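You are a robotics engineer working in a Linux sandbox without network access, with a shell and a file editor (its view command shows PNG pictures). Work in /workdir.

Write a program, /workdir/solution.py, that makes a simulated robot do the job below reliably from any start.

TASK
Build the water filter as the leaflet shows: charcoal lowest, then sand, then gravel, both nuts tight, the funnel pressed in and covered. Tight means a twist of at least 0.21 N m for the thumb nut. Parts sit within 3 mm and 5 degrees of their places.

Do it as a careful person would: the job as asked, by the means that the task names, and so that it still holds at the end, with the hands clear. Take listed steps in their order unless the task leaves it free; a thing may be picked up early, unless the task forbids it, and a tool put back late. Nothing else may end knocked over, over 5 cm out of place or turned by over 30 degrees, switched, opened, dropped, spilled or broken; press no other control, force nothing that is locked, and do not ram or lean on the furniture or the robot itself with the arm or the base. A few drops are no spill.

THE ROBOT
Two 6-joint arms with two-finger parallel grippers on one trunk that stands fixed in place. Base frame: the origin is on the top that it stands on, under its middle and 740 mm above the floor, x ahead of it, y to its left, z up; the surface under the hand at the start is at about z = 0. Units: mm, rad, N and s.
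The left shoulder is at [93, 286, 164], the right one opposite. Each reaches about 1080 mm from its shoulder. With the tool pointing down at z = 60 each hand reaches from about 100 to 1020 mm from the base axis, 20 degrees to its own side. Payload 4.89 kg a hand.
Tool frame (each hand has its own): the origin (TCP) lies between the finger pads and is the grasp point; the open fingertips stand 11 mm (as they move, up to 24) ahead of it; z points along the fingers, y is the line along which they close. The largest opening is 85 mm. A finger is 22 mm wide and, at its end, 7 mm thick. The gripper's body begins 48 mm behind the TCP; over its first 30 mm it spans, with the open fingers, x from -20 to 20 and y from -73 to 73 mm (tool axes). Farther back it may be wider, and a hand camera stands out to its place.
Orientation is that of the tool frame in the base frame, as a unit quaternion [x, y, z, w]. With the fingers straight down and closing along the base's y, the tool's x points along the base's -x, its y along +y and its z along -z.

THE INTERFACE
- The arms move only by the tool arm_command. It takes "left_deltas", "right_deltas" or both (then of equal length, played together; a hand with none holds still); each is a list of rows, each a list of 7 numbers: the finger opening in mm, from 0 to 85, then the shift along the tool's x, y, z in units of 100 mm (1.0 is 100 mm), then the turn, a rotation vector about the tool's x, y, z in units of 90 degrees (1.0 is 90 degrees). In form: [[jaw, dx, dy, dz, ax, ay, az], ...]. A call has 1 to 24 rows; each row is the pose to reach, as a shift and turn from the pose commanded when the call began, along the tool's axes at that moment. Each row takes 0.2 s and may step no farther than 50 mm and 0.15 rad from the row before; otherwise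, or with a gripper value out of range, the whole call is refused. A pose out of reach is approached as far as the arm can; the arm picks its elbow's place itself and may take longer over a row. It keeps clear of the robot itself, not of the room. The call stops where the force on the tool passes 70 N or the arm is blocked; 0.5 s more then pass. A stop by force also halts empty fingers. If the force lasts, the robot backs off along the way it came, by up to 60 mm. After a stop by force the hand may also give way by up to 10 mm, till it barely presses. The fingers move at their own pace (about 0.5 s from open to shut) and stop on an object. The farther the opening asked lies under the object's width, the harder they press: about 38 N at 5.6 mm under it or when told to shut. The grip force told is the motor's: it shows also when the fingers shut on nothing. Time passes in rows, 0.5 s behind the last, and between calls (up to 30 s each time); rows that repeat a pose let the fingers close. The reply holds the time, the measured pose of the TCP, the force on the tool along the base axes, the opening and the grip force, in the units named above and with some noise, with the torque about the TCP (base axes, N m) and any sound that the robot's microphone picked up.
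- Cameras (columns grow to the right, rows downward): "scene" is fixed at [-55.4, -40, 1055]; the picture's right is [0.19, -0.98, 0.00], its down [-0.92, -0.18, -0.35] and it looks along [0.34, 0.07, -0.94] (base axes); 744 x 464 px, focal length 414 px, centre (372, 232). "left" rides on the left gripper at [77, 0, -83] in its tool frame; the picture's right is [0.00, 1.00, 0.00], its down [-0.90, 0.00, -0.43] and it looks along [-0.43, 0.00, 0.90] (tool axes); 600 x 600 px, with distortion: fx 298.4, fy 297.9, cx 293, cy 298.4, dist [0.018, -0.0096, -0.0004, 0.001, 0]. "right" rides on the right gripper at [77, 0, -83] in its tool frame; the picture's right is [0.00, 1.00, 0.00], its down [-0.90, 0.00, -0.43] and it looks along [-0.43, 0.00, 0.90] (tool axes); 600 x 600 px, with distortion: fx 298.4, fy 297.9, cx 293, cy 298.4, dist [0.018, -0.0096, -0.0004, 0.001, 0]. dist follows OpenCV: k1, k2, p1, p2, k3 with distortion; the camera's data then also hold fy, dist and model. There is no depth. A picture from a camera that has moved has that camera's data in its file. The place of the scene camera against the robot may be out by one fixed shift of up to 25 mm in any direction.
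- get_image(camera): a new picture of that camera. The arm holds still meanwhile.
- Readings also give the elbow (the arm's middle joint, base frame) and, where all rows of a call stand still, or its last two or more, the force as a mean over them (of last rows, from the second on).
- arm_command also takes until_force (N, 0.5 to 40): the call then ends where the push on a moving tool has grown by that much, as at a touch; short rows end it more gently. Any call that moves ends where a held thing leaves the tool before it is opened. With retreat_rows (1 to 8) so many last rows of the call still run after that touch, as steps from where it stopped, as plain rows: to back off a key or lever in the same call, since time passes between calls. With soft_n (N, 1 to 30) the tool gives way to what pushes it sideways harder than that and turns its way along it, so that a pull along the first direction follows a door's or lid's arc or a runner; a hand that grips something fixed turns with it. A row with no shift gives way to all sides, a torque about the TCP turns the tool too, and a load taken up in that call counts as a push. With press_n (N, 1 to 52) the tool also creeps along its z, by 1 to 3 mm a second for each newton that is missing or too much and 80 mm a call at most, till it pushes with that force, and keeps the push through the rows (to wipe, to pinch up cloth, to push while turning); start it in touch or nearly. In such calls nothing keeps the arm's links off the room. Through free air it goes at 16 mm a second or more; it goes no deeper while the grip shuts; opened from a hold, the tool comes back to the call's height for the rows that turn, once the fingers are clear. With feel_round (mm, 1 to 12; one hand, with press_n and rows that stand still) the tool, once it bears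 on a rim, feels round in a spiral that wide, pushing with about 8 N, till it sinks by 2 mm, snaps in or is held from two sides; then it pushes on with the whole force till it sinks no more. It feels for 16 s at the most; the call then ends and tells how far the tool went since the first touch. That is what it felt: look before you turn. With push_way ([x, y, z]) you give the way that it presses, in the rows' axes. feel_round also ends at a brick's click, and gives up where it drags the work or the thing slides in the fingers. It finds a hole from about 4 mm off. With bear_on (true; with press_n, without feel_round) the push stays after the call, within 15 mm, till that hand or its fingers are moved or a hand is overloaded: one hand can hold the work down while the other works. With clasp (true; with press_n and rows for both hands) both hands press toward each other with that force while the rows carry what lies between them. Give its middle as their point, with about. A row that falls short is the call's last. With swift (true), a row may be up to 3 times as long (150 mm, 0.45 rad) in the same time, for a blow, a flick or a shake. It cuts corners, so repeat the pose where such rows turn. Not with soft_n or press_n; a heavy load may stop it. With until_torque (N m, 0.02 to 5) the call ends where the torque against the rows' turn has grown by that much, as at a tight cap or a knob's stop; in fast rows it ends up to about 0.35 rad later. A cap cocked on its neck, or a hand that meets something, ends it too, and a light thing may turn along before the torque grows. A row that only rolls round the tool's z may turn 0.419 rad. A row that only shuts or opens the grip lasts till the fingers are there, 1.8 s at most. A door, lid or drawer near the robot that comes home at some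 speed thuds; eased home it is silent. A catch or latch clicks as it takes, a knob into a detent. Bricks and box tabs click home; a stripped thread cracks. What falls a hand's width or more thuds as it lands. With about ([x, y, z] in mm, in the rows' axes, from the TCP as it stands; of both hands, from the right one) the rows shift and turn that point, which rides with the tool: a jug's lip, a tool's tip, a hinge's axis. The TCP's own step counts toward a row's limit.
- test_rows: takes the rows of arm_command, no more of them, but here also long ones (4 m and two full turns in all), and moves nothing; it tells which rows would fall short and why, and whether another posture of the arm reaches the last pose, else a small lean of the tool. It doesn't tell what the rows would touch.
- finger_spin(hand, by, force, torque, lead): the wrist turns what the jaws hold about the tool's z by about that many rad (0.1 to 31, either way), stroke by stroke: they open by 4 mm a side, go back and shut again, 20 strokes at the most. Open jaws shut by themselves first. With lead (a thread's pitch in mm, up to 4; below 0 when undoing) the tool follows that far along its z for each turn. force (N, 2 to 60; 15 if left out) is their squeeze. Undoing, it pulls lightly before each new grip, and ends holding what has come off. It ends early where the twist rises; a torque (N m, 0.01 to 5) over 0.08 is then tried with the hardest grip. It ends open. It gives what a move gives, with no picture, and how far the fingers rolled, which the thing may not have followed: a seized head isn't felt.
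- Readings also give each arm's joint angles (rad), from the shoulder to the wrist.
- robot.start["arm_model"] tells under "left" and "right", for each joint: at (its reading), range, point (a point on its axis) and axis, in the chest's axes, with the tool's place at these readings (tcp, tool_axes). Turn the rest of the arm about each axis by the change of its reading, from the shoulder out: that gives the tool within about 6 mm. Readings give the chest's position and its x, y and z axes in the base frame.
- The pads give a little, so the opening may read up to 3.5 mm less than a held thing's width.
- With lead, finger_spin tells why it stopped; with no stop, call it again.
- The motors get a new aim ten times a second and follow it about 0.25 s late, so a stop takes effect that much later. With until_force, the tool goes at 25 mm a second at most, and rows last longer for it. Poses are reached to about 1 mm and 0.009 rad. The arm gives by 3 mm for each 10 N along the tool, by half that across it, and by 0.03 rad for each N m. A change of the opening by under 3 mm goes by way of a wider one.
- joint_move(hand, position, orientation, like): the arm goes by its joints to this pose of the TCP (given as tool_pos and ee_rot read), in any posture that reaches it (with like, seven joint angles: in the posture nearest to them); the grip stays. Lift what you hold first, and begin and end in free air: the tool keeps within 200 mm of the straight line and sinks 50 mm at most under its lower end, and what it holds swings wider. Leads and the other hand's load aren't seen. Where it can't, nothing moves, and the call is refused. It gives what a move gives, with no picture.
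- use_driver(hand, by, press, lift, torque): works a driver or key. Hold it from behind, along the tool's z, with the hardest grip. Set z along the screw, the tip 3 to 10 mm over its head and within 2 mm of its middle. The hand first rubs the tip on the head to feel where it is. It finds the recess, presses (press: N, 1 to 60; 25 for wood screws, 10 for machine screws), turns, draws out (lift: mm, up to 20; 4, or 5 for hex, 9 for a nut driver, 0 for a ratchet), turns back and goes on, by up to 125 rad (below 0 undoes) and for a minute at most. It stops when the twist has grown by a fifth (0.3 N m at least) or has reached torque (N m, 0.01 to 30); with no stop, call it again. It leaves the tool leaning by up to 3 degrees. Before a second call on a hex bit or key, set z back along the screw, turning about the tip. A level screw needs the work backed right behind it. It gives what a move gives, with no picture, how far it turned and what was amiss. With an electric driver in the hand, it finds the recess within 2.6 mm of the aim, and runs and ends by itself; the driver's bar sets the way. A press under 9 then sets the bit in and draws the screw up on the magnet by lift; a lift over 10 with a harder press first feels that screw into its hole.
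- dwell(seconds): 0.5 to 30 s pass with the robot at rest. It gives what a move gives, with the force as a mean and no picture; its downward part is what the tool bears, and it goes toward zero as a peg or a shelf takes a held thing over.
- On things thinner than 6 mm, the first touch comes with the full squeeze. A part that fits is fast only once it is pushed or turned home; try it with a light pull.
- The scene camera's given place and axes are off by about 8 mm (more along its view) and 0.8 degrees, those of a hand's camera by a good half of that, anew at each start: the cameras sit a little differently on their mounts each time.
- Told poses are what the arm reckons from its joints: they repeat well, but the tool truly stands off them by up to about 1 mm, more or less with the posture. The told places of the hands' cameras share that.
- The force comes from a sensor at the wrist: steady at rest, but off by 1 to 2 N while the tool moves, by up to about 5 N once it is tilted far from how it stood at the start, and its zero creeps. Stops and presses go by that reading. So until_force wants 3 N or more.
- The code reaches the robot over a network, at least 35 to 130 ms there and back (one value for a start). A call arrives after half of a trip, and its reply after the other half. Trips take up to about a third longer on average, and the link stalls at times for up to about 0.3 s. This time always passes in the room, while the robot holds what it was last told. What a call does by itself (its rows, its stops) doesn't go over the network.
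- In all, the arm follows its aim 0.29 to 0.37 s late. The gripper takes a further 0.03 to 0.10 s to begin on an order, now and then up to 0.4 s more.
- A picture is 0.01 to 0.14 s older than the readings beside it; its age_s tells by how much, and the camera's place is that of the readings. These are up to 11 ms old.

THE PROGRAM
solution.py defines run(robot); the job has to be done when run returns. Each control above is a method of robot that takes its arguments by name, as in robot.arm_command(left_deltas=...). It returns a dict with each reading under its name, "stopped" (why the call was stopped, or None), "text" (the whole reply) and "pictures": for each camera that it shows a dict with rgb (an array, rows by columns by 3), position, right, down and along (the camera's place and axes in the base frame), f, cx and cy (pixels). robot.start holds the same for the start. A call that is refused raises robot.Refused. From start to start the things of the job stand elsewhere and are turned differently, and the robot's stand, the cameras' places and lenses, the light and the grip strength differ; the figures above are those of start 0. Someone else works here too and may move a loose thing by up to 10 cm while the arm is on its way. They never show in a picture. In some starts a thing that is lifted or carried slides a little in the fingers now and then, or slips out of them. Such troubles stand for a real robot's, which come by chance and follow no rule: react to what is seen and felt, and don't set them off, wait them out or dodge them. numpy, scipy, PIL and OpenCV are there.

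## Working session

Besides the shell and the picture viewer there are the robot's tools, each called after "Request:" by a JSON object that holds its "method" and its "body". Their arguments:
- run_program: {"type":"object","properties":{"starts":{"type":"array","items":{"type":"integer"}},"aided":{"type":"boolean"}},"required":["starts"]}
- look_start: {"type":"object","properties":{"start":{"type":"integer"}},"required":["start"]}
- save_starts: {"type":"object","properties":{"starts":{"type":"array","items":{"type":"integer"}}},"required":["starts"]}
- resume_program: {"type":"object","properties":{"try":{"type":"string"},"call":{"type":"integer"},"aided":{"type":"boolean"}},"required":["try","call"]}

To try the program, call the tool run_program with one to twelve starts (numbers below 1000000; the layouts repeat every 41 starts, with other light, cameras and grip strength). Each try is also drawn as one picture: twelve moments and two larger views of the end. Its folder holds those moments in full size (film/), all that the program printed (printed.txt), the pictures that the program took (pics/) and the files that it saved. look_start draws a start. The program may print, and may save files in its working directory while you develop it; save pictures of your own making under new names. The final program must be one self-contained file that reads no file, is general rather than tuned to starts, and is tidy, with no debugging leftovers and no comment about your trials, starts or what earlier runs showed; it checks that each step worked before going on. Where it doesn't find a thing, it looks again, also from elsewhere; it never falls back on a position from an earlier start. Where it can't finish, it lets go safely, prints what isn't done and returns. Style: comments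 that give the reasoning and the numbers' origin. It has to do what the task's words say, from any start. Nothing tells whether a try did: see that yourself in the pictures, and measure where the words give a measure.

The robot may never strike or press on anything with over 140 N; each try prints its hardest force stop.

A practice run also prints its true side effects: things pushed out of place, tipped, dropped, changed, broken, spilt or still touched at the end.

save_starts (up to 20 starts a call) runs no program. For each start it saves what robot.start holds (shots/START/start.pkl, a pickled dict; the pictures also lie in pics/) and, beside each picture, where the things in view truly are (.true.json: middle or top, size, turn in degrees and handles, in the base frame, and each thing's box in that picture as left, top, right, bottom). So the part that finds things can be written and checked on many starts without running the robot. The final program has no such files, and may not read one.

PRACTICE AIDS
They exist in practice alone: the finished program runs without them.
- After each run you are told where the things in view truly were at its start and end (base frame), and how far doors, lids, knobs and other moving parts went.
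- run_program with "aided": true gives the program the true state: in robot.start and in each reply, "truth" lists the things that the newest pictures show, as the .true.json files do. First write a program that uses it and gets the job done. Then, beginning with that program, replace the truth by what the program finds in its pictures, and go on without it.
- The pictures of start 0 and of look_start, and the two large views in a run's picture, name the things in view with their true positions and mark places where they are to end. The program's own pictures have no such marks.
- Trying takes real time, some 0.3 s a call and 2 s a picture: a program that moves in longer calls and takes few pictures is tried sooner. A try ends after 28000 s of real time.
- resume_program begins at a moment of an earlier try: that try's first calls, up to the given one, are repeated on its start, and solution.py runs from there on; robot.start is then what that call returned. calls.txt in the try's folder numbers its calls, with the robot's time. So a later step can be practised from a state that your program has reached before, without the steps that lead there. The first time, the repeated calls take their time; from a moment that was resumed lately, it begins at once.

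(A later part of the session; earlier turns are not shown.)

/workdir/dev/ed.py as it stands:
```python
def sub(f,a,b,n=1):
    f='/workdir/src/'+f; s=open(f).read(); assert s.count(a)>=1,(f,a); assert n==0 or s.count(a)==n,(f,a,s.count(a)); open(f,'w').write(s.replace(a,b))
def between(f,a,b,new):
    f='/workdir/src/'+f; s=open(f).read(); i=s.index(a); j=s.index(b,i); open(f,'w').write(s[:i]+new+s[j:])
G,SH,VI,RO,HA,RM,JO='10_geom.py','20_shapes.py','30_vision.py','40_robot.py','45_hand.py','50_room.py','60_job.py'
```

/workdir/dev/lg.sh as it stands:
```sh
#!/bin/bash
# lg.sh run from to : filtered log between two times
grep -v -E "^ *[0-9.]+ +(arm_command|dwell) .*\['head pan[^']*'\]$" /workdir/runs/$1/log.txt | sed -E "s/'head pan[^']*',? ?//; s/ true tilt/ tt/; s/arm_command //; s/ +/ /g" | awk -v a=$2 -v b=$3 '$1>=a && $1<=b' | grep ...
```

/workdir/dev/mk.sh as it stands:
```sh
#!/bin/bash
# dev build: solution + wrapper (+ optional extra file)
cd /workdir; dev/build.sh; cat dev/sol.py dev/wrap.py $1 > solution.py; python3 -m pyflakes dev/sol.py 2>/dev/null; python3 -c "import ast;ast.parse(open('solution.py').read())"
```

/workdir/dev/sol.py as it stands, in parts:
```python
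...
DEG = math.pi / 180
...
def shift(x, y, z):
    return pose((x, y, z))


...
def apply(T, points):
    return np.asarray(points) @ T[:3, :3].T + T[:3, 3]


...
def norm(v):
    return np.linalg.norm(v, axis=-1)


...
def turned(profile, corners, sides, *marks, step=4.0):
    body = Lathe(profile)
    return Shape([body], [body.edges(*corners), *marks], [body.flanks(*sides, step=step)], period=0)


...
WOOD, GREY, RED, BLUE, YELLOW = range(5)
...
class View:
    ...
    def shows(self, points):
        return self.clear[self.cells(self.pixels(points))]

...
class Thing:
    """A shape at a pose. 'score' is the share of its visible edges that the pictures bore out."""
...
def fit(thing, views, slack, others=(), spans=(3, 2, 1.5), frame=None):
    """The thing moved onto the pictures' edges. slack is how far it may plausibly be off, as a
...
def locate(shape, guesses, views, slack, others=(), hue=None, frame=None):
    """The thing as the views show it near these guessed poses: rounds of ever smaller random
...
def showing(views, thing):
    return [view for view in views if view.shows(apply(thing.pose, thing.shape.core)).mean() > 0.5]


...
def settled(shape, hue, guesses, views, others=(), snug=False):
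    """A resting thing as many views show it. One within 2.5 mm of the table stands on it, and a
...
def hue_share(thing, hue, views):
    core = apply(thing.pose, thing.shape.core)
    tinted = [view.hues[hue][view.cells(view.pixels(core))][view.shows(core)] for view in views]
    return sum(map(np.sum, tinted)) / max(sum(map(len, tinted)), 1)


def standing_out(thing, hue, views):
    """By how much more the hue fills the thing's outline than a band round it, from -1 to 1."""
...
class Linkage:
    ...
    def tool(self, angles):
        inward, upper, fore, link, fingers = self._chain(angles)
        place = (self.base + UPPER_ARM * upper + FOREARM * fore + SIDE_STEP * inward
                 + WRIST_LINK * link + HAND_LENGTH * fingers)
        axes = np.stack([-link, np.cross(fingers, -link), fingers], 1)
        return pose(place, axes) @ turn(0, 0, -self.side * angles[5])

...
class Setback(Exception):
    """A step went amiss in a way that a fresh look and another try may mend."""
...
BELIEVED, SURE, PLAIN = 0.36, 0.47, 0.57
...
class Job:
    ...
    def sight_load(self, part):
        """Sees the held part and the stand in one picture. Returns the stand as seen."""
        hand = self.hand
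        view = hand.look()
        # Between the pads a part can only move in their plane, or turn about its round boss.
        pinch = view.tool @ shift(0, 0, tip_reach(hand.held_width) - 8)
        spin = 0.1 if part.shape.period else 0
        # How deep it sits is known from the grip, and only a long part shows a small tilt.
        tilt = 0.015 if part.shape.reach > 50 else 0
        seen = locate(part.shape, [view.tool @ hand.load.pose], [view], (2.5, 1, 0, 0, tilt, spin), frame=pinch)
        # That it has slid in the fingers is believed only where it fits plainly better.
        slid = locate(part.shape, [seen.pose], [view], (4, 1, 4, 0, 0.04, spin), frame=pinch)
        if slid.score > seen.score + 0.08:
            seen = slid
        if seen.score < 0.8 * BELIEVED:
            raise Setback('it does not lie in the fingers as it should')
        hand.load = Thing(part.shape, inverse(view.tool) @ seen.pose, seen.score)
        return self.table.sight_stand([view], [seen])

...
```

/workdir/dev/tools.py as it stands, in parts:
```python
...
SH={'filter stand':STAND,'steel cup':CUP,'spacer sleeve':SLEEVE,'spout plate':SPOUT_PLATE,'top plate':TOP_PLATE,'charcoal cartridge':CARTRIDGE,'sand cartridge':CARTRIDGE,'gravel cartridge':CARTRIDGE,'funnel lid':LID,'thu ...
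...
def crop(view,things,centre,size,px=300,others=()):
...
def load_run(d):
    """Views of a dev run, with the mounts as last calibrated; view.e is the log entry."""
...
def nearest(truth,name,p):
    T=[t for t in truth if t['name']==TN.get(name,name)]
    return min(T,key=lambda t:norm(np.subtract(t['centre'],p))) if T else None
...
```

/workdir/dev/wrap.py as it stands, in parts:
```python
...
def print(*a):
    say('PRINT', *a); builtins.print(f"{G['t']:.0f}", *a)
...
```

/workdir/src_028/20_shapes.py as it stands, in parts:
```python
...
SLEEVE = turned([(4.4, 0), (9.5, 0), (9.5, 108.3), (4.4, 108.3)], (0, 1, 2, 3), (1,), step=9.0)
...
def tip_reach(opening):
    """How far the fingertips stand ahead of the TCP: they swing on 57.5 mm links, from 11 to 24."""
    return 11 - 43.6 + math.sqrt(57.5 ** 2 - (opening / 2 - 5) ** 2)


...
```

```bash
cd /workdir/dev; ./lg.sh 030_start73 0 100 | grep -i "sleeve\|MISS"; ./lg.sh 030_start73 330 1000 | head -70
```

```text
 90.1 first sleeve 0.53 at [406.1 319.7 60.9] tilt 0.0 | err [-0.9 -0.3 1.9] tt 0
 90.1 second sleeve 0.53 at [407. 270. 61.1] tilt 0.0 | err [-1. -0. 2.1] tt 0
 335.8 load gravel 0.46 at [144.3 17.7 197. ] tilt 0.1 | err [-0.7 0.7 -0. ] tt 0 moved [ 0.1 -0. 0. ] [-0. 0. 0.]
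 335.8 slid? gravel 0.45 at [144.7 18.5 196.3] tilt 1.7 | err [-0.3 1.5 -0.7] tt 0 moved [-0.9 -0. 0.6] [-0. 1.8 0. ]
 335.8 stand 0.56 at [145.5 17.3 111.6] tilt 0.2 | err [-0.5 0.3 0.6] tt 0 dyaw 0.1
 335.8 weight 1.0
 341.2 {'until_force': 5} [146.4, 17.6, 191.1] F [0.1, -0.1, 2.2] w 51.9 ['stopped in row 4 (right hand): TOUCH']
 341.2 lower True height 0.1
 343.9 inspect:gravel pic 31
 345.0 stand 0.60 at [145.4 17. 112. ] tilt 0.1 | err [-0.6 -0. 1. ] tt 0 dyaw -0.0
 345.0 off [-0.2 0.4 -0.8] gravel 0.55 at [145.3 17.5 181.1] tilt 2.2 | err [-0.7 0.5 -0.9] tt 0
 345.0 grasp:first sleeve pic 32
 345.0 grip left w 20 spin -105 lean 0 tool lean 0 risk 0.8 prospect 26 bite 29.3 cpu 0.7 
 373.1 hover first sleeve 0.42 at [406.8 320.6 60.9] tilt 0.0 | err [-0.2 0.6 1.9] tt 0 moved [ 1.1 0.5 -0. ] [-0. 0. -0.]
 381.0 shut 18.3 25.2 [407. 320.9 110.9] F [-0.4 0. 1. ]
 384.3 lifted, weight 2.1
 384.3 insert:first sleeve pic 33
 384.3 route 415 to [169.1 67.7 354.7] cpu 0.2
 390.8 load first sleeve 0.44 at [168.9 67.9 305.4] tilt 0.4 | err [-0.1 0.9 2.4] tt 0 moved [ 0.8 1. -0. ] [-0. -0.5 -0. ]
 390.8 slid? first sleeve 0.44 at [168.7 69.3 307.6] tilt 0.9 | err [-0.3 2.3 4.6] tt 0 moved [ 1.4 -0.1 -2.2] [-0. -0.5 -0. ]
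 390.8 stand 0.67 at [145.6 17.7 111.9] tilt 0.1 | err [-0.4 0.7 0.9] tt 0 dyaw -0.1
 390.8 weight -0.4
 394.5 load first sleeve 0.37 at [168.9 67.8 285.5] tilt 0.3 | err [-0.1 0.8 2.5] tt 1 moved [-0.3 -0.1 0. ] [-0. -0.3 -0. ]
 394.5 slid? first sleeve 0.41 at [168.7 69.7 287.9] tilt 0.4 | err [-0.3 2.7 4.9] tt 1 moved [ 1.9 -0.1 -2.3] [-0. -0.2 -0. ]
 394.5 stand 0.68 at [145.9 17.6 111.9] tilt 0.1 | err [-0.1 0.6 0.9] tt 0 dyaw -0.0
 394.5 weight 1.7
 406.6 {'until_force': 5} [169.7, 67.6, 194.0] F [0.6, 0.5, 0.3] w 18.3 ['stopped in row 8 (left hand): TOUCH']
 406.6 lower True height 1.9
 409.2 inspect:first sleeve pic 35
 410.4 stand 0.62 at [145.5 17.3 111.8] tilt 0.2 | err [-0.5 0.3 0.8] tt 0 dyaw -0.0
 410.4 off [-0.6 1. 3.2] first sleeve 0.51 at [168.8 69.1 145.5] tilt 0.5 | err [-0.2 2.1 3.5] tt 0
 410.4 grasp:second sleeve pic 36
 410.4 grip left w 20 spin 0 lean 30 tool lean 30 risk 2.2 prospect 26 bite 30.3 cpu 8.6 
 429.2 hover second sleeve 0.46 at [408.2 270.6 61.1] tilt 0.0 | err [0.2 0.6 2.1] tt 0 moved [-1. 0.7 -0.6] [-0. -0. -0.]
 436.9 shut 20.1 27.7 [414.1 270.7 109.3] F [-2.8 -0.2 1.1]
 440.3 lifted, weight 0.7
 440.3 insert:second sleeve pic 37
 440.3 route 385 to [119.3 -38.8 353.1] cpu 0.3
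 450.7 load second sleeve 0.53 at [119.4 -37.9 304.4] tilt 5.0 | err [-1.6 -4.9 2.4] tt 0 moved [-2.8 1. -1.7] [-0. -4.9 -0. ]
 450.7 slid? second sleeve 0.60 at [119.4 -37.7 306.5] tilt 5.1 | err [-1.6 -4.7 4.5] tt 0 moved [ 1.2 -0. -1.8] [ 0. -0.1 0. ]
 450.7 stand 0.51 at [145.1 17.1 111.2] tilt 0.0 | err [-0.9 0.1 0.2] tt 0 dyaw -0.8
 450.7 weight 3.3
 450.7 set_down:second sleeve pic 38
 450.7 next left w 20 spin -45 lean 0 tool lean 0 risk 0.0 prospect 26 bite 29.3 cpu 0.7 [300. -10.]
 450.7 route 353 to [306.5 -11. 151.7] cpu 0.2
 450.7 route 353 to [306.5 -11. 151.7] cpu 0.2
 465.6 {'until_force': 4} [305.8, -10.6, 104.2] F [-3.8, 0.7, 1.4] w 20.1 ['stopped in row 7 (left hand): TOUCH']
 468.3 survey:second sleeve pic 38
 551.1 stand 0.66 at [144.8 17. 111.9] tilt 0.3 | err [-1.2 -0. 0.9] tt 0 dyaw 0.1
 551.1 cands second sleeve []
 551.1 stock cpu 26 stand 0.66 at [144.8 17. 111.5] tilt 0.0 | err [-1.2 -0. 0.5] tt 0 dyaw 0.1
 551.1 MISSING second sleeve {((290.0, -11.0, 54.0), 0), ((169.0, 67.0, 142.0), 0)}
 666.3 stand 0.65 at [144.8 17. 111.8] tilt 0.2 | err [-1.2 0. 0.8] tt 0 dyaw 0.1
 666.3 cands second sleeve []
 666.3 stock cpu 44 stand 0.65 at [144.8 17. 111.5] tilt 0.0 | err [-1.2 0. 0.5] tt 0 dyaw 0.1
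 666.3 MISSING second sleeve {((290.0, -11.0, 54.0), 0), ((169.0, 67.0, 142.0), 0)}
 770.6 stand 0.66 at [144.9 17. 111.8] tilt 0.3 | err [-1.1 -0. 0.8] tt 0 dyaw 0.1
 770.6 cands second sleeve []
 770.6 stock cpu 28 stand 0.66 at [144.9 17. 111.5] tilt 0.0 | err [-1.1 -0. 0.5] tt 0 dyaw 0.1
 770.6 MISSING second sleeve {((290.0, -11.0, 54.0), 0), ((169.0, 67.0, 142.0), 0)}
 887.5 stand 0.65 at [144.9 17. 112. ] tilt 0.2 | err [-1.1 -0. 1. ] tt 0 dyaw 0.1
 887.5 cands second sleeve []
 887.5 stock cpu 45 stand 0.65 at [144.9 17. 111.5] tilt 0.0 | err [-1.1 -0. 0.5] tt 0 dyaw 0.1
 887.5 MISSING second sleeve {((290.0, -11.0, 54.0), 0), ((169.0, 67.0, 142.0), 0)}
 887.5 PRINT the second sleeve is not to be seen
 934.2 PRINT Not done: second sleeve, top plate, first nut, second nut, funnel, lid
 934.2 end
```

View /workdir/runs/030_start73/film.png

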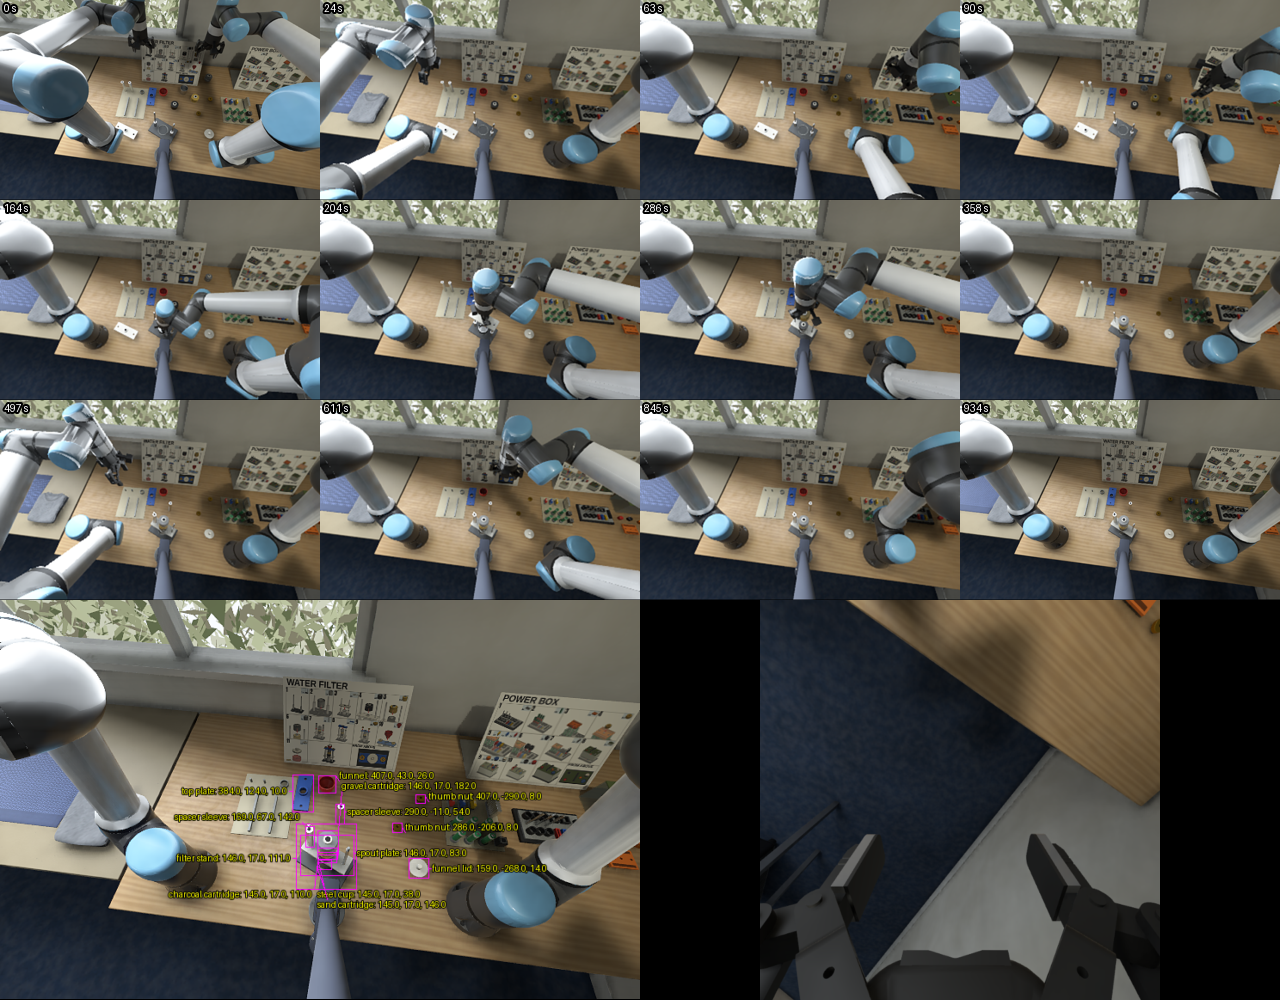

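```bash
cd /workdir/dev; cat > t66.py <<'E'
from tools import *
log,V=load_run('030_start73'); S=[V[i] for i in range(38,50)]
th=Thing(SLEEVE,shift(290,-11,0)); tiles=[];hs=[]
for v in S:
    if v.shows(apply(th.pose,SLEEVE.core)).mean()<0.5: continue
    f=fit(th,[v],(1,1,1,0,0,0)); print(v.i,'grey',round(hue_share(th,GREY,[v]),2),'wood',round(hue_share(th,WOOD,[v]),2),'fit',round(f.score,2))
    tiles.append(crop(v,[],th.middle,150,200))
print('all',fit(th,showing(S,th),(1,1,1,0,0,0)).score,hue_share(th,GREY,S))
s=settled(SLEEVE,GREY,[shift(300,-10,0)],S); print(s.middle,s.score)
s=settled(SLEEVE,GREY,[shift(290,-11,0)],S); print(s.middle,s.score,standing_out(s,GREY,S))
v=V[37]; e=v.e; t=nearest(e['truth'],'second sleeve',(119,-38,300)); P=shift(*t['centre'])@shift(0,0,-54.15)
prior=Thing(SLEEVE,v.tool@e['load']); print(prior.middle,t)
pinch=v.tool@shift(0,0,tip_reach(20)-8)
seen=locate(SLEEVE,[prior.pose],[v],(2.5,1,0,0,0.015,0),frame=pinch); print(seen.middle,seen.tilt/DEG,seen.score, fit(Thing(SLEEVE,P),[v],(1,1,0,0,0,0)).score)
big=[crop(v,x,prior.middle,170,400) for x in ([],[prior],[seen])]
top=np.hstack((tiles+[0*tiles[0]]*6)[:6]); 
cv2.imwrite('/workdir/view/s.png',np.vstack([top,np.hstack(big)])[...,::-1])
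E
OMP_NUM_THREADS=1 python3 t66.py; sed -n 95,165p ../src/20_shapes.py
```

```text
39 grey 0.0 wood 1.0 fit 0.21
41 grey 0.08 wood 0.92 fit 0.46
42 grey 0.17 wood 0.83 fit 0.45
43 grey 0.0 wood 1.0 fit 0.14
45 grey 0.0 wood 1.0 fit 0.56
46 grey 0.0 wood 1.0 fit 0.54
47 grey 0.0 wood 1.0 fit 0.74
48 grey 0.33 wood 0.67 fit 0.64
49 grey 0.08 wood 0.92 fit 0.65
all 0.5587047118158339 0.08333333333333333
[289.88276977 -11.55649092  62.18268213] 0.21761398092676995
[290.2006716  -13.05312931  64.26092967] 0.19834537613000433 -0.1809038433938412
[119.88373263 -34.46664196 304.28905401] {'name': 'spacer sleeve', 'centre': [121.0, -33.0, 302.0], 'size': [20.0, 20.0, 108.0], 'yaw': 156.0, 'tilt': 0, 'foot_top_z': [248.0, 357.0]}
[119.35456921 -37.902436   304.38008325] 5.032111827753527 0.5296611215067882 0.3143696286624254
        return self.solid.skin() + self.offset


class Shape:
    """Solids with the edges and round flanks by which a camera knows them. period is the turn
    about z after which it looks the same, 0 for a round thing."""

    def __init__(self, solids, edges=(), flanks=(), period=2 * math.pi):
        self.solids, self.period = solids, period
        self.edges = np.concatenate([np.zeros((0, 4, 3)), *edges]).astype(np.float32)
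        self.flanks = np.concatenate([np.zeros((0, 6)), *flanks]).astype(np.float32)
        self.skin = np.concatenate([s.skin() for s in solids])
        self.middle = (self.skin.min(0) + self.skin.max(0)) / 2
        self.reach = float(norm(self.skin - self.middle).max())
        # Twelve points well inside the outline of the first solid, at which its hue is read.
        body = solids[0].skin()
        body = body[np.random.default_rng(1).choice(len(body), 6, replace=False)] - body.mean(0)
        self.core = (solids[0].skin().mean(0) + 0.75 * np.vstack([body, -body])).astype(np.float32)

    def distance(self, points):
        return np.min([s.distance(points) for s in self.solids], 0)

    def outline(self, eyes, stride=1):
        """Points, tangents and whether they face the eye, each (eyes, points), in the shape's frame."""
        eyes = eyes.astype(np.float32)
        p, t, first, second = self.edges[::stride].transpose(1, 0, 2)
        facing = np.maximum(eyes @ first.T - (p * first).sum(1), eyes @ second.T - (p * second).sum(1))
        points = [np.broadcast_to(p, (len(eyes), *p.shape))]
        tangents = [np.broadcast_to(t, points[0].shape)]
        seen = [facing > 0]
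        if len(self.flanks):
            x, y, r, z, radial, axial = self.flanks[::stride].T
            dx, dy = eyes[:, :1] - x, eyes[:, 1:2] - y
            away = np.hypot(dx, dy) + 1e-6
            # On a flank's outline the line of sight grazes the surface.
            cos = (r - axial / radial * (eyes[:, 2:] - z)) / away
            sin = np.sqrt(np.maximum(1 - cos * cos, 0))
            for s in (sin, -sin):
                ux, uy = (dx * cos - dy * s) / away, (dy * cos + dx * s) / away
                points.append(np.stack([x + r * ux, y + r * uy, z + 0 * ux], -1))
                tangents.append(np.stack([-axial * ux, -axial * uy, radial + 0 * ux], -1))
                seen.append(np.abs(cos) < 0.9)
        return tuple(np.concatenate(v, 1) for v in (points, tangents, seen))

    def hides(self, points, eye):
        """Which of the points lie behind this shape; all in the shape's frame."""
        way = unit(eye - points)
        middle = ((self.middle - points) * way).sum(1)
        near = (norm(points + way * middle[:, None] - self.middle) < self.reach) & (middle > -self.reach)
        hidden = np.zeros(len(points), bool)
        if near.any():
            steps = np.arange(-self.reach, self.reach, 2.5) + middle[near, None]
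            steps = np.clip(steps, 1.5, norm(eye - points[near])[:, None] - 30)
            probes = points[near, None] + way[near, None] * steps[..., None]
            hidden[near] = (self.distance(probes) < -0.3).any(1)
        return hidden


def turned(profile, corners, sides, *marks, step=4.0):
    body = Lathe(profile)
    return Shape([body], [body.edges(*corners), *marks], [body.flanks(*sides, step=step)], period=0)


# The parts' measures, taken from close pictures and the jaws' readings. A part's frame has its
# origin in the middle of its foot and z along its axis; a plate's x runs along its length.
ROD_X, ROD_TOP, SLAB = 56.0, 223.0, 8.0
CUP = turned([(0, 0), (27, 0), (27, 52), (24.5, 52), (24.5, 3), (0, 3)], (1, 2, 3), (1,))
CARTRIDGE = turned([(0, 8), (12.5, 8), (12.5, 0), (26, 0), (26, 36), (12, 36), (12, 42), (0, 43)],
                   (2, 3, 4, 6), (3,), circle(6.8, 43.3))
# A sleeve's flanks mirror the table, so they count for less than its ends.
SLEEVE = turned([(4.4, 0), (9.5, 0), (9.5, 108.3), (4.4, 108.3)], (0, 1, 2, 3), (1,), step=9.0)
```

View /workdir/view/s.png

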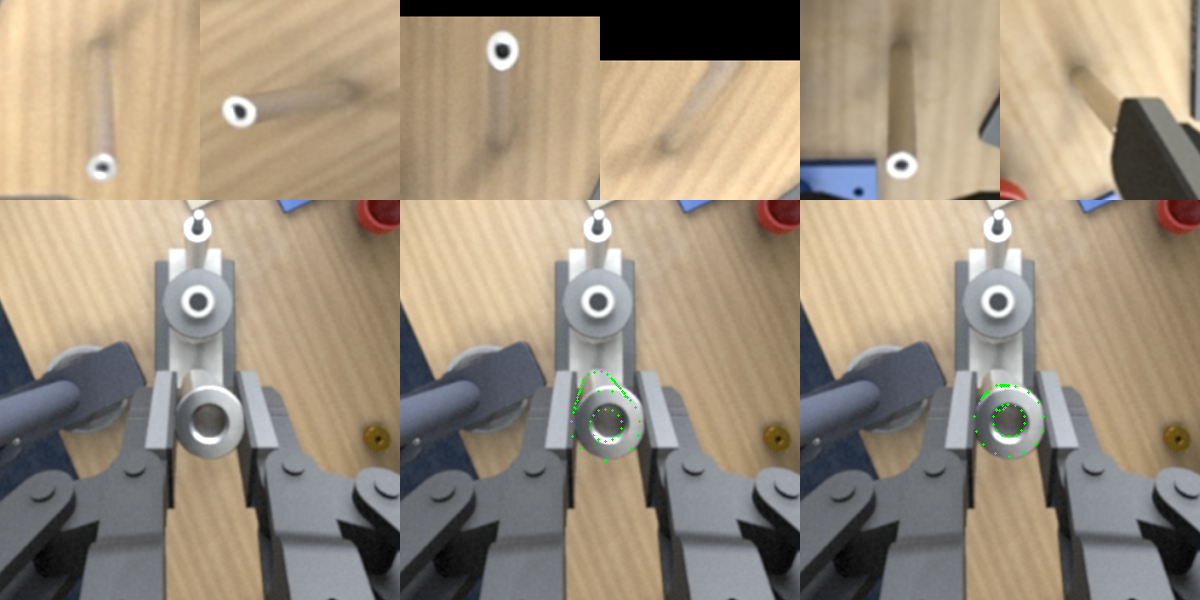

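```bash
cd /workdir/runs; for d in 02[1-9]* 030*; do [ -f $d/log.txt ] && awk -v d=$d '/ grip .* w 20 /{g=$7" "$9} /load +(first|second) sleeve/{ for(i=1;i<=NF;i++) if($i=="tilt"){ if($(i-1)=="true") tt=$(i+1); else t=$(i+1)}; n++; if (t>1.5||tt>1) print d,$1,"spin/lean",g,"score",$5,"tilt",t,"true",tt} END{print "N",n}' $d/log.txt; done | awk '$1=="N"{s+=$2;next}{print} END{print "total",s}'; grep -h " grip .* w 20 " 02[1-9]*/log.txt 030*/log.txt | awk '{print "lean",$9}' | sort | uniq -c
```

```text
021_start12 1136.8 spin/lean 30 0 score 0.47 tilt 1.8 true 1
021_start13 710.8 spin/lean 60 0 score 0.42 tilt 2.2 true 0
022_start29 594.9 spin/lean 0 30 score 0.56 tilt 4.5 true 0
022_start29 599.4 spin/lean 0 30 score 0.57 tilt 0.1 true 4
022_start29 603.9 spin/lean 0 30 score 0.57 tilt 0.1 true 4
028_start54 613.7 spin/lean 60 0 score 0.39 tilt 1.8 true 0
029_start62 611.8 spin/lean -60 0 score 0.45 tilt 4.6 true 0
029_start68 383.5 spin/lean -45 30 score 0.63 tilt 0.1 true 3
029_start68 387.7 spin/lean -45 30 score 0.67 tilt 0.1 true 3
030_start70 396.5 spin/lean 0 30 score 0.64 tilt 2.6 true 0
030_start70 400.9 spin/lean 0 30 score 0.66 tilt 2.8 true 2
030_start72 376.9 spin/lean 60 0 score 0.49 tilt 1.9 true 0
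030_start73 450.7 spin/lean 0 30 score 0.53 tilt 5.0 true 0
030_start82 451.0 spin/lean 15 0 score 0.48 tilt 4.5 true 1
030_start82 455.1 spin/lean 15 0 score 0.44 tilt 2.3 true 4
030_start82 459.8 spin/lean 15 0 score 0.47 tilt 6.5 true 7
030_start84 600.0 spin/lean 15 0 score 0.44 tilt 2.4 true 0
030_start84 604.0 spin/lean 15 0 score 0.41 tilt 1.3 true 2
total 227
     83 lean 0
     23 lean 15
      9 lean 30
      1 lean 45
      2 lean 60
      1 lean 75
```

```bash
cd /workdir/dev; ./lg.sh 030_start82 425 500 | grep -v "stand 0\|weight"; ./lg.sh 029_start62 590 640 | grep -v "stand 0\|weight"; ./lg.sh 029_start68 365 410 | grep -v "stand 0\|weight"; ./lg.sh 022_start29 575 630 | grep -v "stand 0\|weight"
```

```text
 425.1 inspect:first sleeve pic 35
 426.2 off [-0.4 -1. 2.9] first sleeve 0.42 at [414.6 -59.9 145.2] tilt 0.3 | err [-0.4 1.1 3.2] tt 0
 426.2 grasp:second sleeve pic 36
 426.2 grip left w 20 spin 15 lean 0 tool lean 0 risk 1.6 prospect 26 bite 29.3 cpu 0.5 
 433.9 hover second sleeve 0.44 at [397.5 301.5 61.2] tilt 0.0 | err [-0.5 1.5 2.2] tt 0 moved [1. 0.6 0. ] [-0. 0. -0.]
 441.7 shut 18.5 31.8 [397.2 301.7 111. ] F [ 1.2 -1.4 0.4]
 445.0 insert:second sleeve pic 37
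 445.0 route 355 to [304.5 -77.8 354.7] cpu 0.1
 451.0 load second sleeve 0.48 at [310.4 -77.3 305. ] tilt 4.5 | err [3.4 0.7 2. ] tt 1 moved [-2.9 1.4 -0.1] [-0. -4.9 -0. ]
 451.0 slid? second sleeve 0.47 at [312. -78. 303.9] tilt 5.3 | err [5. 0. 0.9] tt 1 moved [-1.8 -0. 1.1] [-0. -0.8 0. ]
 451.0 route 355 to [305.2 -79.4 354.6] cpu 0.0
 455.1 load second sleeve 0.44 at [306.6 -78.2 305.4] tilt 2.3 | err [ 5.6 -0.2 1.4] tt 4 moved [-2.5 -0. -0.2] [-0. -2.6 -0. ]
 455.1 slid? second sleeve 0.41 at [311.5 -80.2 302.3] tilt 5.3 | err [10.5 -2.2 -1.7] tt 4 moved [-5.5 -0.1 2.7] [ 0. -3. 0.]
 455.1 route 355 to [305.8 -78.8 354.7] cpu 0.0
 459.8 load second sleeve 0.47 at [298.2 -78.6 305.4] tilt 6.5 | err [-0.8 1.4 1.4] tt 7 moved [ 6.2 -0.2 0.3] [0. 6.3 0. ]
 459.8 slid? second sleeve 0.47 at [297. -79. 308.] tilt 6.0 | err [-2. 1. 4.] tt 7 moved [ 1.6 -0.2 -2.5] [ 0. -0.5 0. ]
 459.8 route 355 to [304.9 -79.7 354.7] cpu 0.0
 464.3 load second sleeve 0.43 at [303.6 -76.8 305.4] tilt 0.3 | err [-0.4 2.2 1.4] tt 1 moved [-0.2 0.2 0. ] [ 0. -0.2 0. ]
 464.3 slid? second sleeve 0.41 at [309.1 -78.9 301.6] tilt 2.7 | err [ 5.1 0.1 -2.4] tt 1 moved [-6. -0. 3.6] [ 0. -3. 0.]
 468.2 load second sleeve 0.41 at [304.1 -77. 285.4] tilt 0.5 | err [0.1 2. 1.4] tt 1 moved [ 0.2 -0.1 0. ] [0. 0.2 0. ]
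 468.2 slid? second sleeve 0.36 at [317.9 -82.2 278.2] tilt 8.5 | err [13.9 -3.2 -5.8] tt 1 moved [-14.9 -0.1 6.8] [-0. -8.9 -0. ]
 480.5 {'until_force': 5} [305.6, -79.4, 193.2] F [0.6, -0.7, 0.7] w 18.5 ['stopped in row 9 (left hand): TOUCH']
 480.5 lower True height 1.1
 483.2 inspect:second sleeve pic 42
 484.4 off [-2.2 0.5 4.1] second sleeve 0.55 at [302.8 -76.8 146.8] tilt 0.6 | err [-1.2 2.2 4.8] tt 0
 484.4 grasp:top plate pic 43
 484.4 grip left w 32 spin -45 lean 0 tool lean 0 risk 0.0 prospect 24.0 bite 9.6 cpu 0.7 
 492.0 hover top plate 0.75 at [352.4 51.5 9.3] tilt 0.2 | err [ 0.4 1.5 -0.7] tt 0 dyaw 0.1 moved [ 0.3 0.8 -0. ] [-0. 0. 0.]
 590.6 hover first sleeve 0.47 at [382.5 366.2 60. ] tilt 0.0 | err [-1.5 0.2 1. ] tt 0 moved [ 0.4 0.3 -0. ] [0. 0. 0.]
 598.6 shut 20.0 29.9 [382.9 366.1 110. ] F [-0.3 0.8 0.6]
 602.3 insert:first sleeve pic 46
 602.3 route 355 to [313.1 121.3 354.7] cpu 0.1
 607.7 load first sleeve 0.52 at [313.3 122.2 306.5] tilt 0.5 | err [-0.7 1.2 0.5] tt 0 moved [ 0.9 0.6 -0. ] [-0. -0.2 -0. ]
 607.7 slid? first sleeve 0.52 at [313.4 122. 306.3] tilt 0.5 | err [-0.6 1. 0.3] tt 0 moved [-0.2 -0. 0.3] [-0. -0. -0.]
 611.8 load first sleeve 0.45 at [312.8 118.2 285.7] tilt 4.6 | err [ 0.8 -2.8 0.7] tt 0 moved [-4. -0.4 -0.1] [ 0. -4.2 0. ]
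 611.8 slid? first sleeve 0.48 at [312.5 119.1 286.3] tilt 4.3 | err [ 0.5 -1.9 1.3] tt 0 moved [ 0.9 0.1 -0.6] [0. 0.3 0. ]
 614.8 {'until_force': 4} [311.8, 121.5, 328.1] F [-0.1, 0.3, 0.9] w 20.0 ['stopped in row 5 (left hand): TOUCH']
 617.2 {'press_n': 8} [311.9, 121.5, 328.0] F [-0.5, 1.3, 7.6] w 20.0 []
 639.9 {'press_n': 8, 'feel_round': 4} [313.7, 122.2, 247.6] F [0.2, -0.3, -0.7] w 18.4 ['the left tool went since the first touch: [1.9, 0.7, -80.2]']
 365.0 shut 20.0 32.9 [459.4 250. 109.1] F [2.3 0.1 0.8]
 368.5 insert:first sleeve pic 33
 368.5 route 354 to [338.9 65. 353.1] cpu 0.3
 379.0 load first sleeve 0.55 at [338.2 61.1 304.6] tilt 1.0 | err [-0.8 1.1 1.6] tt 0 moved [-1.1 0.6 -0.3] [-0. -0.9 -0. ]
 379.0 slid? first sleeve 0.64 at [338.5 63.2 307.3] tilt 3.5 | err [-0.5 3.2 4.3] tt 0 moved [-0.5 -0.2 -3.4] [ 0. -2.5 0. ]
 379.0 route 353 to [338.9 64. 350.5] cpu 0.0
 383.5 load first sleeve 0.63 at [337.8 58.9 304.3] tilt 0.1 | err [-1.2 3.9 3.3] tt 3 moved [0.2 0.1 0. ] [-0. 0.1 -0. ]
 383.5 slid? first sleeve 0.65 at [337.9 58.9 306.8] tilt 0.2 | err [-1.1 3.9 5.8] tt 3 moved [ 1.4 -0.1 -2. ] [-0. -0.1 -0. ]
 387.7 load first sleeve 0.67 at [338.8 60. 285.2] tilt 0.1 | err [-0.2 4. 3.2] tt 3 moved [-0.1 0. -0. ] [ 0. -0. 0.]
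 387.7 slid? first sleeve 0.66 at [338.8 60. 285.7] tilt 0.1 | err [-0.2 4. 3.7] tt 3 moved [ 0.3 -0. -0.5] [ 0. -0. 0.]
 390.7 {'until_force': 4} [339.6, 63.9, 326.7] F [0.7, -0.9, 0.9] w 20.0 ['stopped in row 3 (right hand): TOUCH']
 393.0 {'press_n': 8} [339.6, 64.2, 326.7] F [0.8, -1.5, 6.4] w 20.0 []
 406.9 {'press_n': 8, 'feel_round': 4} [339.3, 65.6, 246.3] F [0.4, -1.1, -0.1] w 20.0 ['the right tool went since the first touch: [-0.2, 1.4, -80.3]']
 577.9 hover first sleeve 0.48 at [444.6 265.4 60.9] tilt 0.0 | err [-0.4 0.4 1.9] tt 0 moved [-1.1 0.5 -0.6] [-0. -0. -0.]
 585.7 shut 20.1 39.9 [450.3 265.9 108.4] F [0.4 0.7 0.7]
 588.1 insert:first sleeve pic 56
 588.1 route 365 to [183.6 97. 353.1] cpu 0.2
 594.9 load first sleeve 0.56 at [180.4 99.7 302.6] tilt 4.5 | err [-0.6 4.7 -0.4] tt 0 moved [-4.4 0.8 -1.5] [-0. -4.1 -0. ]
 594.9 slid? first sleeve 0.62 at [180.4 99.1 307.6] tilt 4.5 | err [-0.6 4.1 4.6] tt 0 moved [ 3. -0.1 -4.1] [-0. 0. -0.]
 594.9 route 354 to [183.3 95.1 353.8] cpu 0.0
 599.4 load first sleeve 0.57 at [181.1 91.6 304.9] tilt 0.1 | err [ 0.1 4.6 -0.1] tt 4 moved [ 0. -0. 0.] [-0. 0. -0.]
 599.4 slid? first sleeve 0.63 at [181.2 91.5 310.2] tilt 0.2 | err [0.2 4.5 5.2] tt 4 moved [ 3. -0.1 -4.4] [-0. -0.1 -0. ]
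 603.9 load first sleeve 0.57 at [179.1 93.4 284.5] tilt 0.1 | err [ 0.1 5.4 -0.5] tt 4 moved [0. 0. 0.] [-0. 0. -0.]
 603.9 slid? first sleeve 0.61 at [178.2 89. 291. ] tilt 4.3 | err [-0.8 1. 6. ] tt 4 moved [ 7.4 -0.3 -2.9] [0. 4.4 0. ]
 607.5 {'until_force': 4} [180.3, 96.7, 326.5] F [0.4, 0.3, 0.9] w 20.1 ['stopped in row 5 (left hand): TOUCH']
 609.8 {'press_n': 8} [180.6, 96.9, 326.4] F [-0.3, 0.7, 6.8] w 20.1 []
 627.7 {'press_n': 8, 'feel_round': 4} [185.4, 97.9, 249.0] F [-0.1, 0.3, -0.2] w 20.1 ['the left tool went since the first touch: [4.6, 0.8, -77.3]']
```

```bash
cd /workdir/dev; cat > e75.py <<'E'
from ed import *
sub(SH,"""SLEEVE = turned([(4.4, 0), (9.5, 0), (9.5, 108.3), (4.4, 108.3)], (0, 1, 2, 3), (1,), step=9.0)
""","""SLEEVE = turned([(4.4, 0), (9.5, 0), (9.5, 108.3), (4.4, 108.3)], (0, 1, 2, 3), (1,), step=9.0)
# When it stands on the table, they take on the wood's hue too; then only its upper end is grey.
SLEEVE.core = np.float32([(0, 0, z) for z in (14, 41, 68, 90, *range(100, 108))])
""")
sub(JO,"""        # How deep it sits is known from the grip, and only a long part shows a small tilt.
        tilt = 0.015 if part.shape.reach > 50 else 0
""","""        # How deep it sits is known from the grip, and only a plate shows a small tilt.
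        tilt = 0.015 if part.shape.period else 0
""")
sub(JO,"""        slid = locate(part.shape, [seen.pose], [view], (4, 1, 4, 0, 0.04, spin), frame=pinch)
""","""        # A sleeve's mirroring sides can feign a tilt of 5 degrees even so.
        tilt = 0 if part.shape is SLEEVE and seen.score > BELIEVED else 0.04
        slid = locate(part.shape, [seen.pose], [view], (4, 1, 4, 0, tilt, spin), frame=pinch)
""")
E
PYTHONPATH=/workdir/dev python3 e75.py; ./mk.sh; cat > t67.py <<'E'
from tools import *
np.set_printoptions(precision=1,suppress=True,linewidth=200)
R=[]
for d in sorted(glob.glob('/workdir/runs/02[2-9]*')+glob.glob('/workdir/runs/030*'))[int(sys.argv[1])::2]:
    if not os.path.exists(d+'/log.pkl'): continue
    try: log,V=load_run(d)
    except Exception as ex: continue
    for i,e in enumerate(log):
        if not (e['tag'].startswith('insert') and 'sleeve' in e['tag'] and log[i-1]['tag'].startswith('grasp')): continue
        v=V[i]; prior=Thing(SLEEVE,v.tool@e['load']); t=nearest(e['truth'],'first sleeve',prior.middle)
        pinch=v.tool@shift(0,0,tip_reach(e['width'])-8)
        seen=locate(SLEEVE,[prior.pose],[v],(2.5,1,0,0,0,0),frame=pinch); s0=seen.score
        slid=locate(SLEEVE,[seen.pose],[v],(4,1,4,0,0 if seen.score>BELIEVED else 0.04,0),frame=pinch)
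        took=slid.score>seen.score+0.08
        if took: seen=slid
        err=seen.middle-t['centre']; R.append([*err,s0])
        if took or s0<0.38 or norm(err[:2])>2.5: print(os.path.basename(d),i,'score %.2f %.2f'%(s0,slid.score),'took' if took else '',err,'tilt %.1f'%(seen.tilt/DEG),'tt',t['tilt'])
R=np.array(R); print(len(R),R.mean(0),R.std(0))
E
export OMP_NUM_THREADS=1; python3 t67.py 0 > /tmp/a.txt & python3 t67.py 1 > /tmp/b.txt; wait; cat /tmp/a.txt /tmp/b.txt; cat t9.py
```

```text
028_start55 34 score 0.44 0.46  [-1.4  3.3  0.4] tilt 0.4 tt 0
028_start55 38 score 0.41 0.52 took [-0.6  3.7  5.1] tilt 0.5 tt 0
029_start60 37 score 0.44 0.44  [-0.8  2.4  1.3] tilt 0.2 tt 1
029_start68 38 score 0.36 0.42  [-0.6  3.4  2.5] tilt 0.3 tt 1
030_start70 37 score 0.48 0.58 took [-0.1  2.1  3.1] tilt 0.3 tt 0
48 [-0.2  0.3  0.7  0.5] [0.9 1.4 1.3 0. ]
022_start26 33 score 0.48 0.56 took [-1.5  3.6  4.2] tilt 0.2 tt 0
022_start29 56 score 0.41 0.52 took [-1.6 -0.4  7.6] tilt 0.4 tt 0
022_start29 61 score 0.47 0.47  [-1.8  3.4  3.7] tilt 0.2 tt 0
023_start38 37 score 0.48 0.60 took [-0.2  0.1  3.2] tilt 0.6 tt 0
029_start59 37 score 0.43 0.52 took [-1.1 -1.3  3. ] tilt 0.2 tt 0
029_start63 59 score 0.46 0.47  [-0.2  2.5  0.7] tilt 0.1 tt 0
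030_start55 33 score 0.43 0.45  [-0.2  3.8  1.8] tilt 0.1 tt 0
030_start55 37 score 0.42 0.54 took [-0.4  3.2  5.8] tilt 0.3 tt 0
030_start71 33 score 0.40 0.55 took [-1.   0.8  3. ] tilt 0.2 tt 0
030_start73 37 score 0.36 0.60 took [-1.6 -4.8  4.4] tilt 5.1 tt 0
030_start82 37 score 0.37 0.41  [-0.9  2.2  1.9] tilt 0.4 tt 1
030_start85 46 score 0.39 0.50 took [-0.   1.3  3.4] tilt 0.3 tt 1
48 [-0.7  0.6  1.7  0.5] [0.8 1.5 1.6 0.1]
"""t9.py run [max]: offline surveys on logged pictures; prints the candidates for lost parts"""
from tools import *
import sol
np.set_printoptions(precision=1,suppress=True,linewidth=200)
run=sys.argv[1]
def report(tb,T,only=None):
    out=[]
    for p,f in tb.loose.items():
        if only and p.name not in only: continue
        t=nearest(T,p.name,f.middle); e=f.middle-t['centre'] if t else np.ones(3)*999
        bad=norm(e)>3.5 or abs(f.tilt/DEG-t['tilt'])>4
        out.append(f"{p.name.replace('first ','').replace('second ','')} {f.score:.2f}"+(f" !{f.middle} err{e} tilt {f.tilt/DEG:.0f}/{t and t['tilt']}" if bad else f" t{t['tilt']:.0f}"))
    print(run,'; '.join(out))
log,V=load_run(run); S=[V[i] for i in range(12)]; T=[t for v in S for t in v.e['truth']]
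for v in S: v.lens.mount=v.lens.told
firsts=[i for i in range(12,len(log)) if log[i]['tag'].startswith('survey') and not log[i-1]['tag'].startswith('survey')][:int(sys.argv[2]) if sys.argv[2:] else 99]
if os.environ.get("ONLY"): firsts=[int(x) for x in os.environ["ONLY"].split()]
t0=time.time(); tb=Table(); tb.take_stock(S,len(S)>12); FIRST=dict(tb.loose); report(tb,T); print('   n',len(tb.loose),'cpu',round(time.time()-t0))
_d=sol.distinct
def distinct(t,o=()):
    r=_d(t,o); sol.LAST=r; return r
sol.distinct=distinct
_sf=Table.search_for
def sf(self,part,count,views):
    r=_sf(self,part,count,views); print('      cands',part.name,[(round(float(t.score),2),t.middle.round().tolist(),round(t.tilt/DEG)) for t in sol.LAST[:4]]); return r
Table.search_for=sf
for i in firsts:
    S=[V[k] for k in range(i,i+12)]; e=S[0].e; T=[t for v in S for t in v.e['truth']]
    tb.seated=[NAMED[n] for n in e['seated']]; tb.stand=Thing(filter_shape(len(tb.seated)),e['stand'])
    tb.loose={NAMED[n]:Thing(NAMED[n].shape,P) for n,P in e['loose'].items()}
    miss=[p.name for p in PARTS if p not in tb.seated and p not in tb.loose]
    tb.taken_from={NAMED[n]:P for n,P in e['taken'].items()}; tb.lifted_from={NAMED[n]:P for n,P in e.get('lifted',e['taken']).items()}
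    t0=time.time(); tb.take_stock(S,len(S)>12); print('  resurvey',i,miss,'cpu',round(time.time()-t0),'n',len(tb.loose)+len(tb.seated)); report(tb,T,miss)
```

```bash
cd /workdir/dev; cat > e76.py <<'E'
from ed import *
between(JO,"        # That it has slid in the fingers is believed","        if seen.score < 0.8 * BELIEVED:\n            raise Setback('it does not lie","""        # That it has slid in the fingers is believed only where it fits plainly better. A sleeve's
        # mirroring sides can feign even that, by 5 mm and 5 degrees.
        if part.shape is not SLEEVE or seen.score < 0.8 * BELIEVED:
            slid = locate(part.shape, [seen.pose], [view], (4, 1, 4, 0, 0.04, spin), frame=pinch)
            seen = slid if slid.score > seen.score + 0.08 else seen
""")
E
cat ed.py | tail -12; PYTHONPATH=/workdir/dev python3 e76.py; grep -n "That it has slid" -B6 -A10 ../src/60_job.py; ./mk.sh; sed -i 's/^def sf(self,part,count,views):/def sf(self,part,count,views,th):/; s/r=_sf(self,part,count,views);/r=_sf(self,part,count,views,th);/' t9.py; cd ../runs; grep -h -B12 "lower True" 02[2-9]*/log.txt 030*/log.txt | awk '/insert:|load /{if($2=="load")p=$3" "$4} /lower True/{h=$5; k=p; sub(/ 0\.[0-9]+/,"",k); n[k]++; s[k]+=h; if(!(k in mx)||h>mx[k])mx[k]=h; if(!(k in mn)||h<mn[k])mn[k]=h} END{for(k in n) print k,n[k],s[k]/n[k],mn[k],mx[k]}'; grep -l "sleeve.*left the fingers\|INJECT.*sleeve" */log.txt
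```

```text
def sub(f,a,b,n=1):
    f='/workdir/src/'+f; s=open(f).read(); assert s.count(a)>=1,(f,a); assert n==0 or s.count(a)==n,(f,a,s.count(a)); open(f,'w').write(s.replace(a,b))
def between(f,a,b,new):
    f='/workdir/src/'+f; s=open(f).read(); i=s.index(a); j=s.index(b,i); open(f,'w').write(s[:i]+new+s[j:])
G,SH,VI,RO,HA,RM,JO='10_geom.py','20_shapes.py','30_vision.py','40_robot.py','45_hand.py','50_room.py','60_job.py'
153-        # Between the pads a part can only move in their plane, or turn about its round boss.
154-        pinch = view.tool @ shift(0, 0, tip_reach(hand.held_width) - 8)
155-        spin = 0.1 if part.shape.period else 0
156-        # How deep it sits is known from the grip, and only a plate shows a small tilt.
157-        tilt = 0.015 if part.shape.period else 0
158-        seen = locate(part.shape, [view.tool @ hand.load.pose], [view], (2.5, 1, 0, 0, tilt, spin), frame=pinch)
159:        # That it has slid in the fingers is believed only where it fits plainly better. A sleeve's
160-        # mirroring sides can feign even that, by 5 mm and 5 degrees.
161-        if part.shape is not SLEEVE or seen.score < 0.8 * BELIEVED:
162-            slid = locate(part.shape, [seen.pose], [view], (4, 1, 4, 0, 0.04, spin), frame=pinch)
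163-            seen = slid if slid.score > seen.score + 0.08 else seen
164-        if seen.score < 0.8 * BELIEVED:
165-            raise Setback('it does not lie in the fingers as it should')
166-        hand.load = Thing(part.shape, inverse(view.tool) @ seen.pose, seen.score)
167-        return self.table.sight_stand([view], [seen])
168-
169-    # ----- Taking a part and putting it by -----
funnel 46 0.426087 -1.1 3.2
first nut 46 -0.26087 -3.6 3.7
second sleeve 47 1.03617 -1.4 5.9
lid 46 -0.51087 -2.5 3.8
charcoal 48 0.0270833 -1.7 1.3
spout plate 47 0.553191 -1.1 4.6
top plate 47 -0.0255319 -1.6 4.5
second nut 46 0.0391304 -3.2 3.9
sand 48 -0.04375 -1.1 1.3
gravel 48 0.0291667 -1.9 1.4
cup 48 0.639583 -0.5 1.7
first sleeve 48 1.22083 -1.3 4.8
014_start23/log.txt
019_start39/log.txt
019_start8/log.txt
019_start9/log.txt
```

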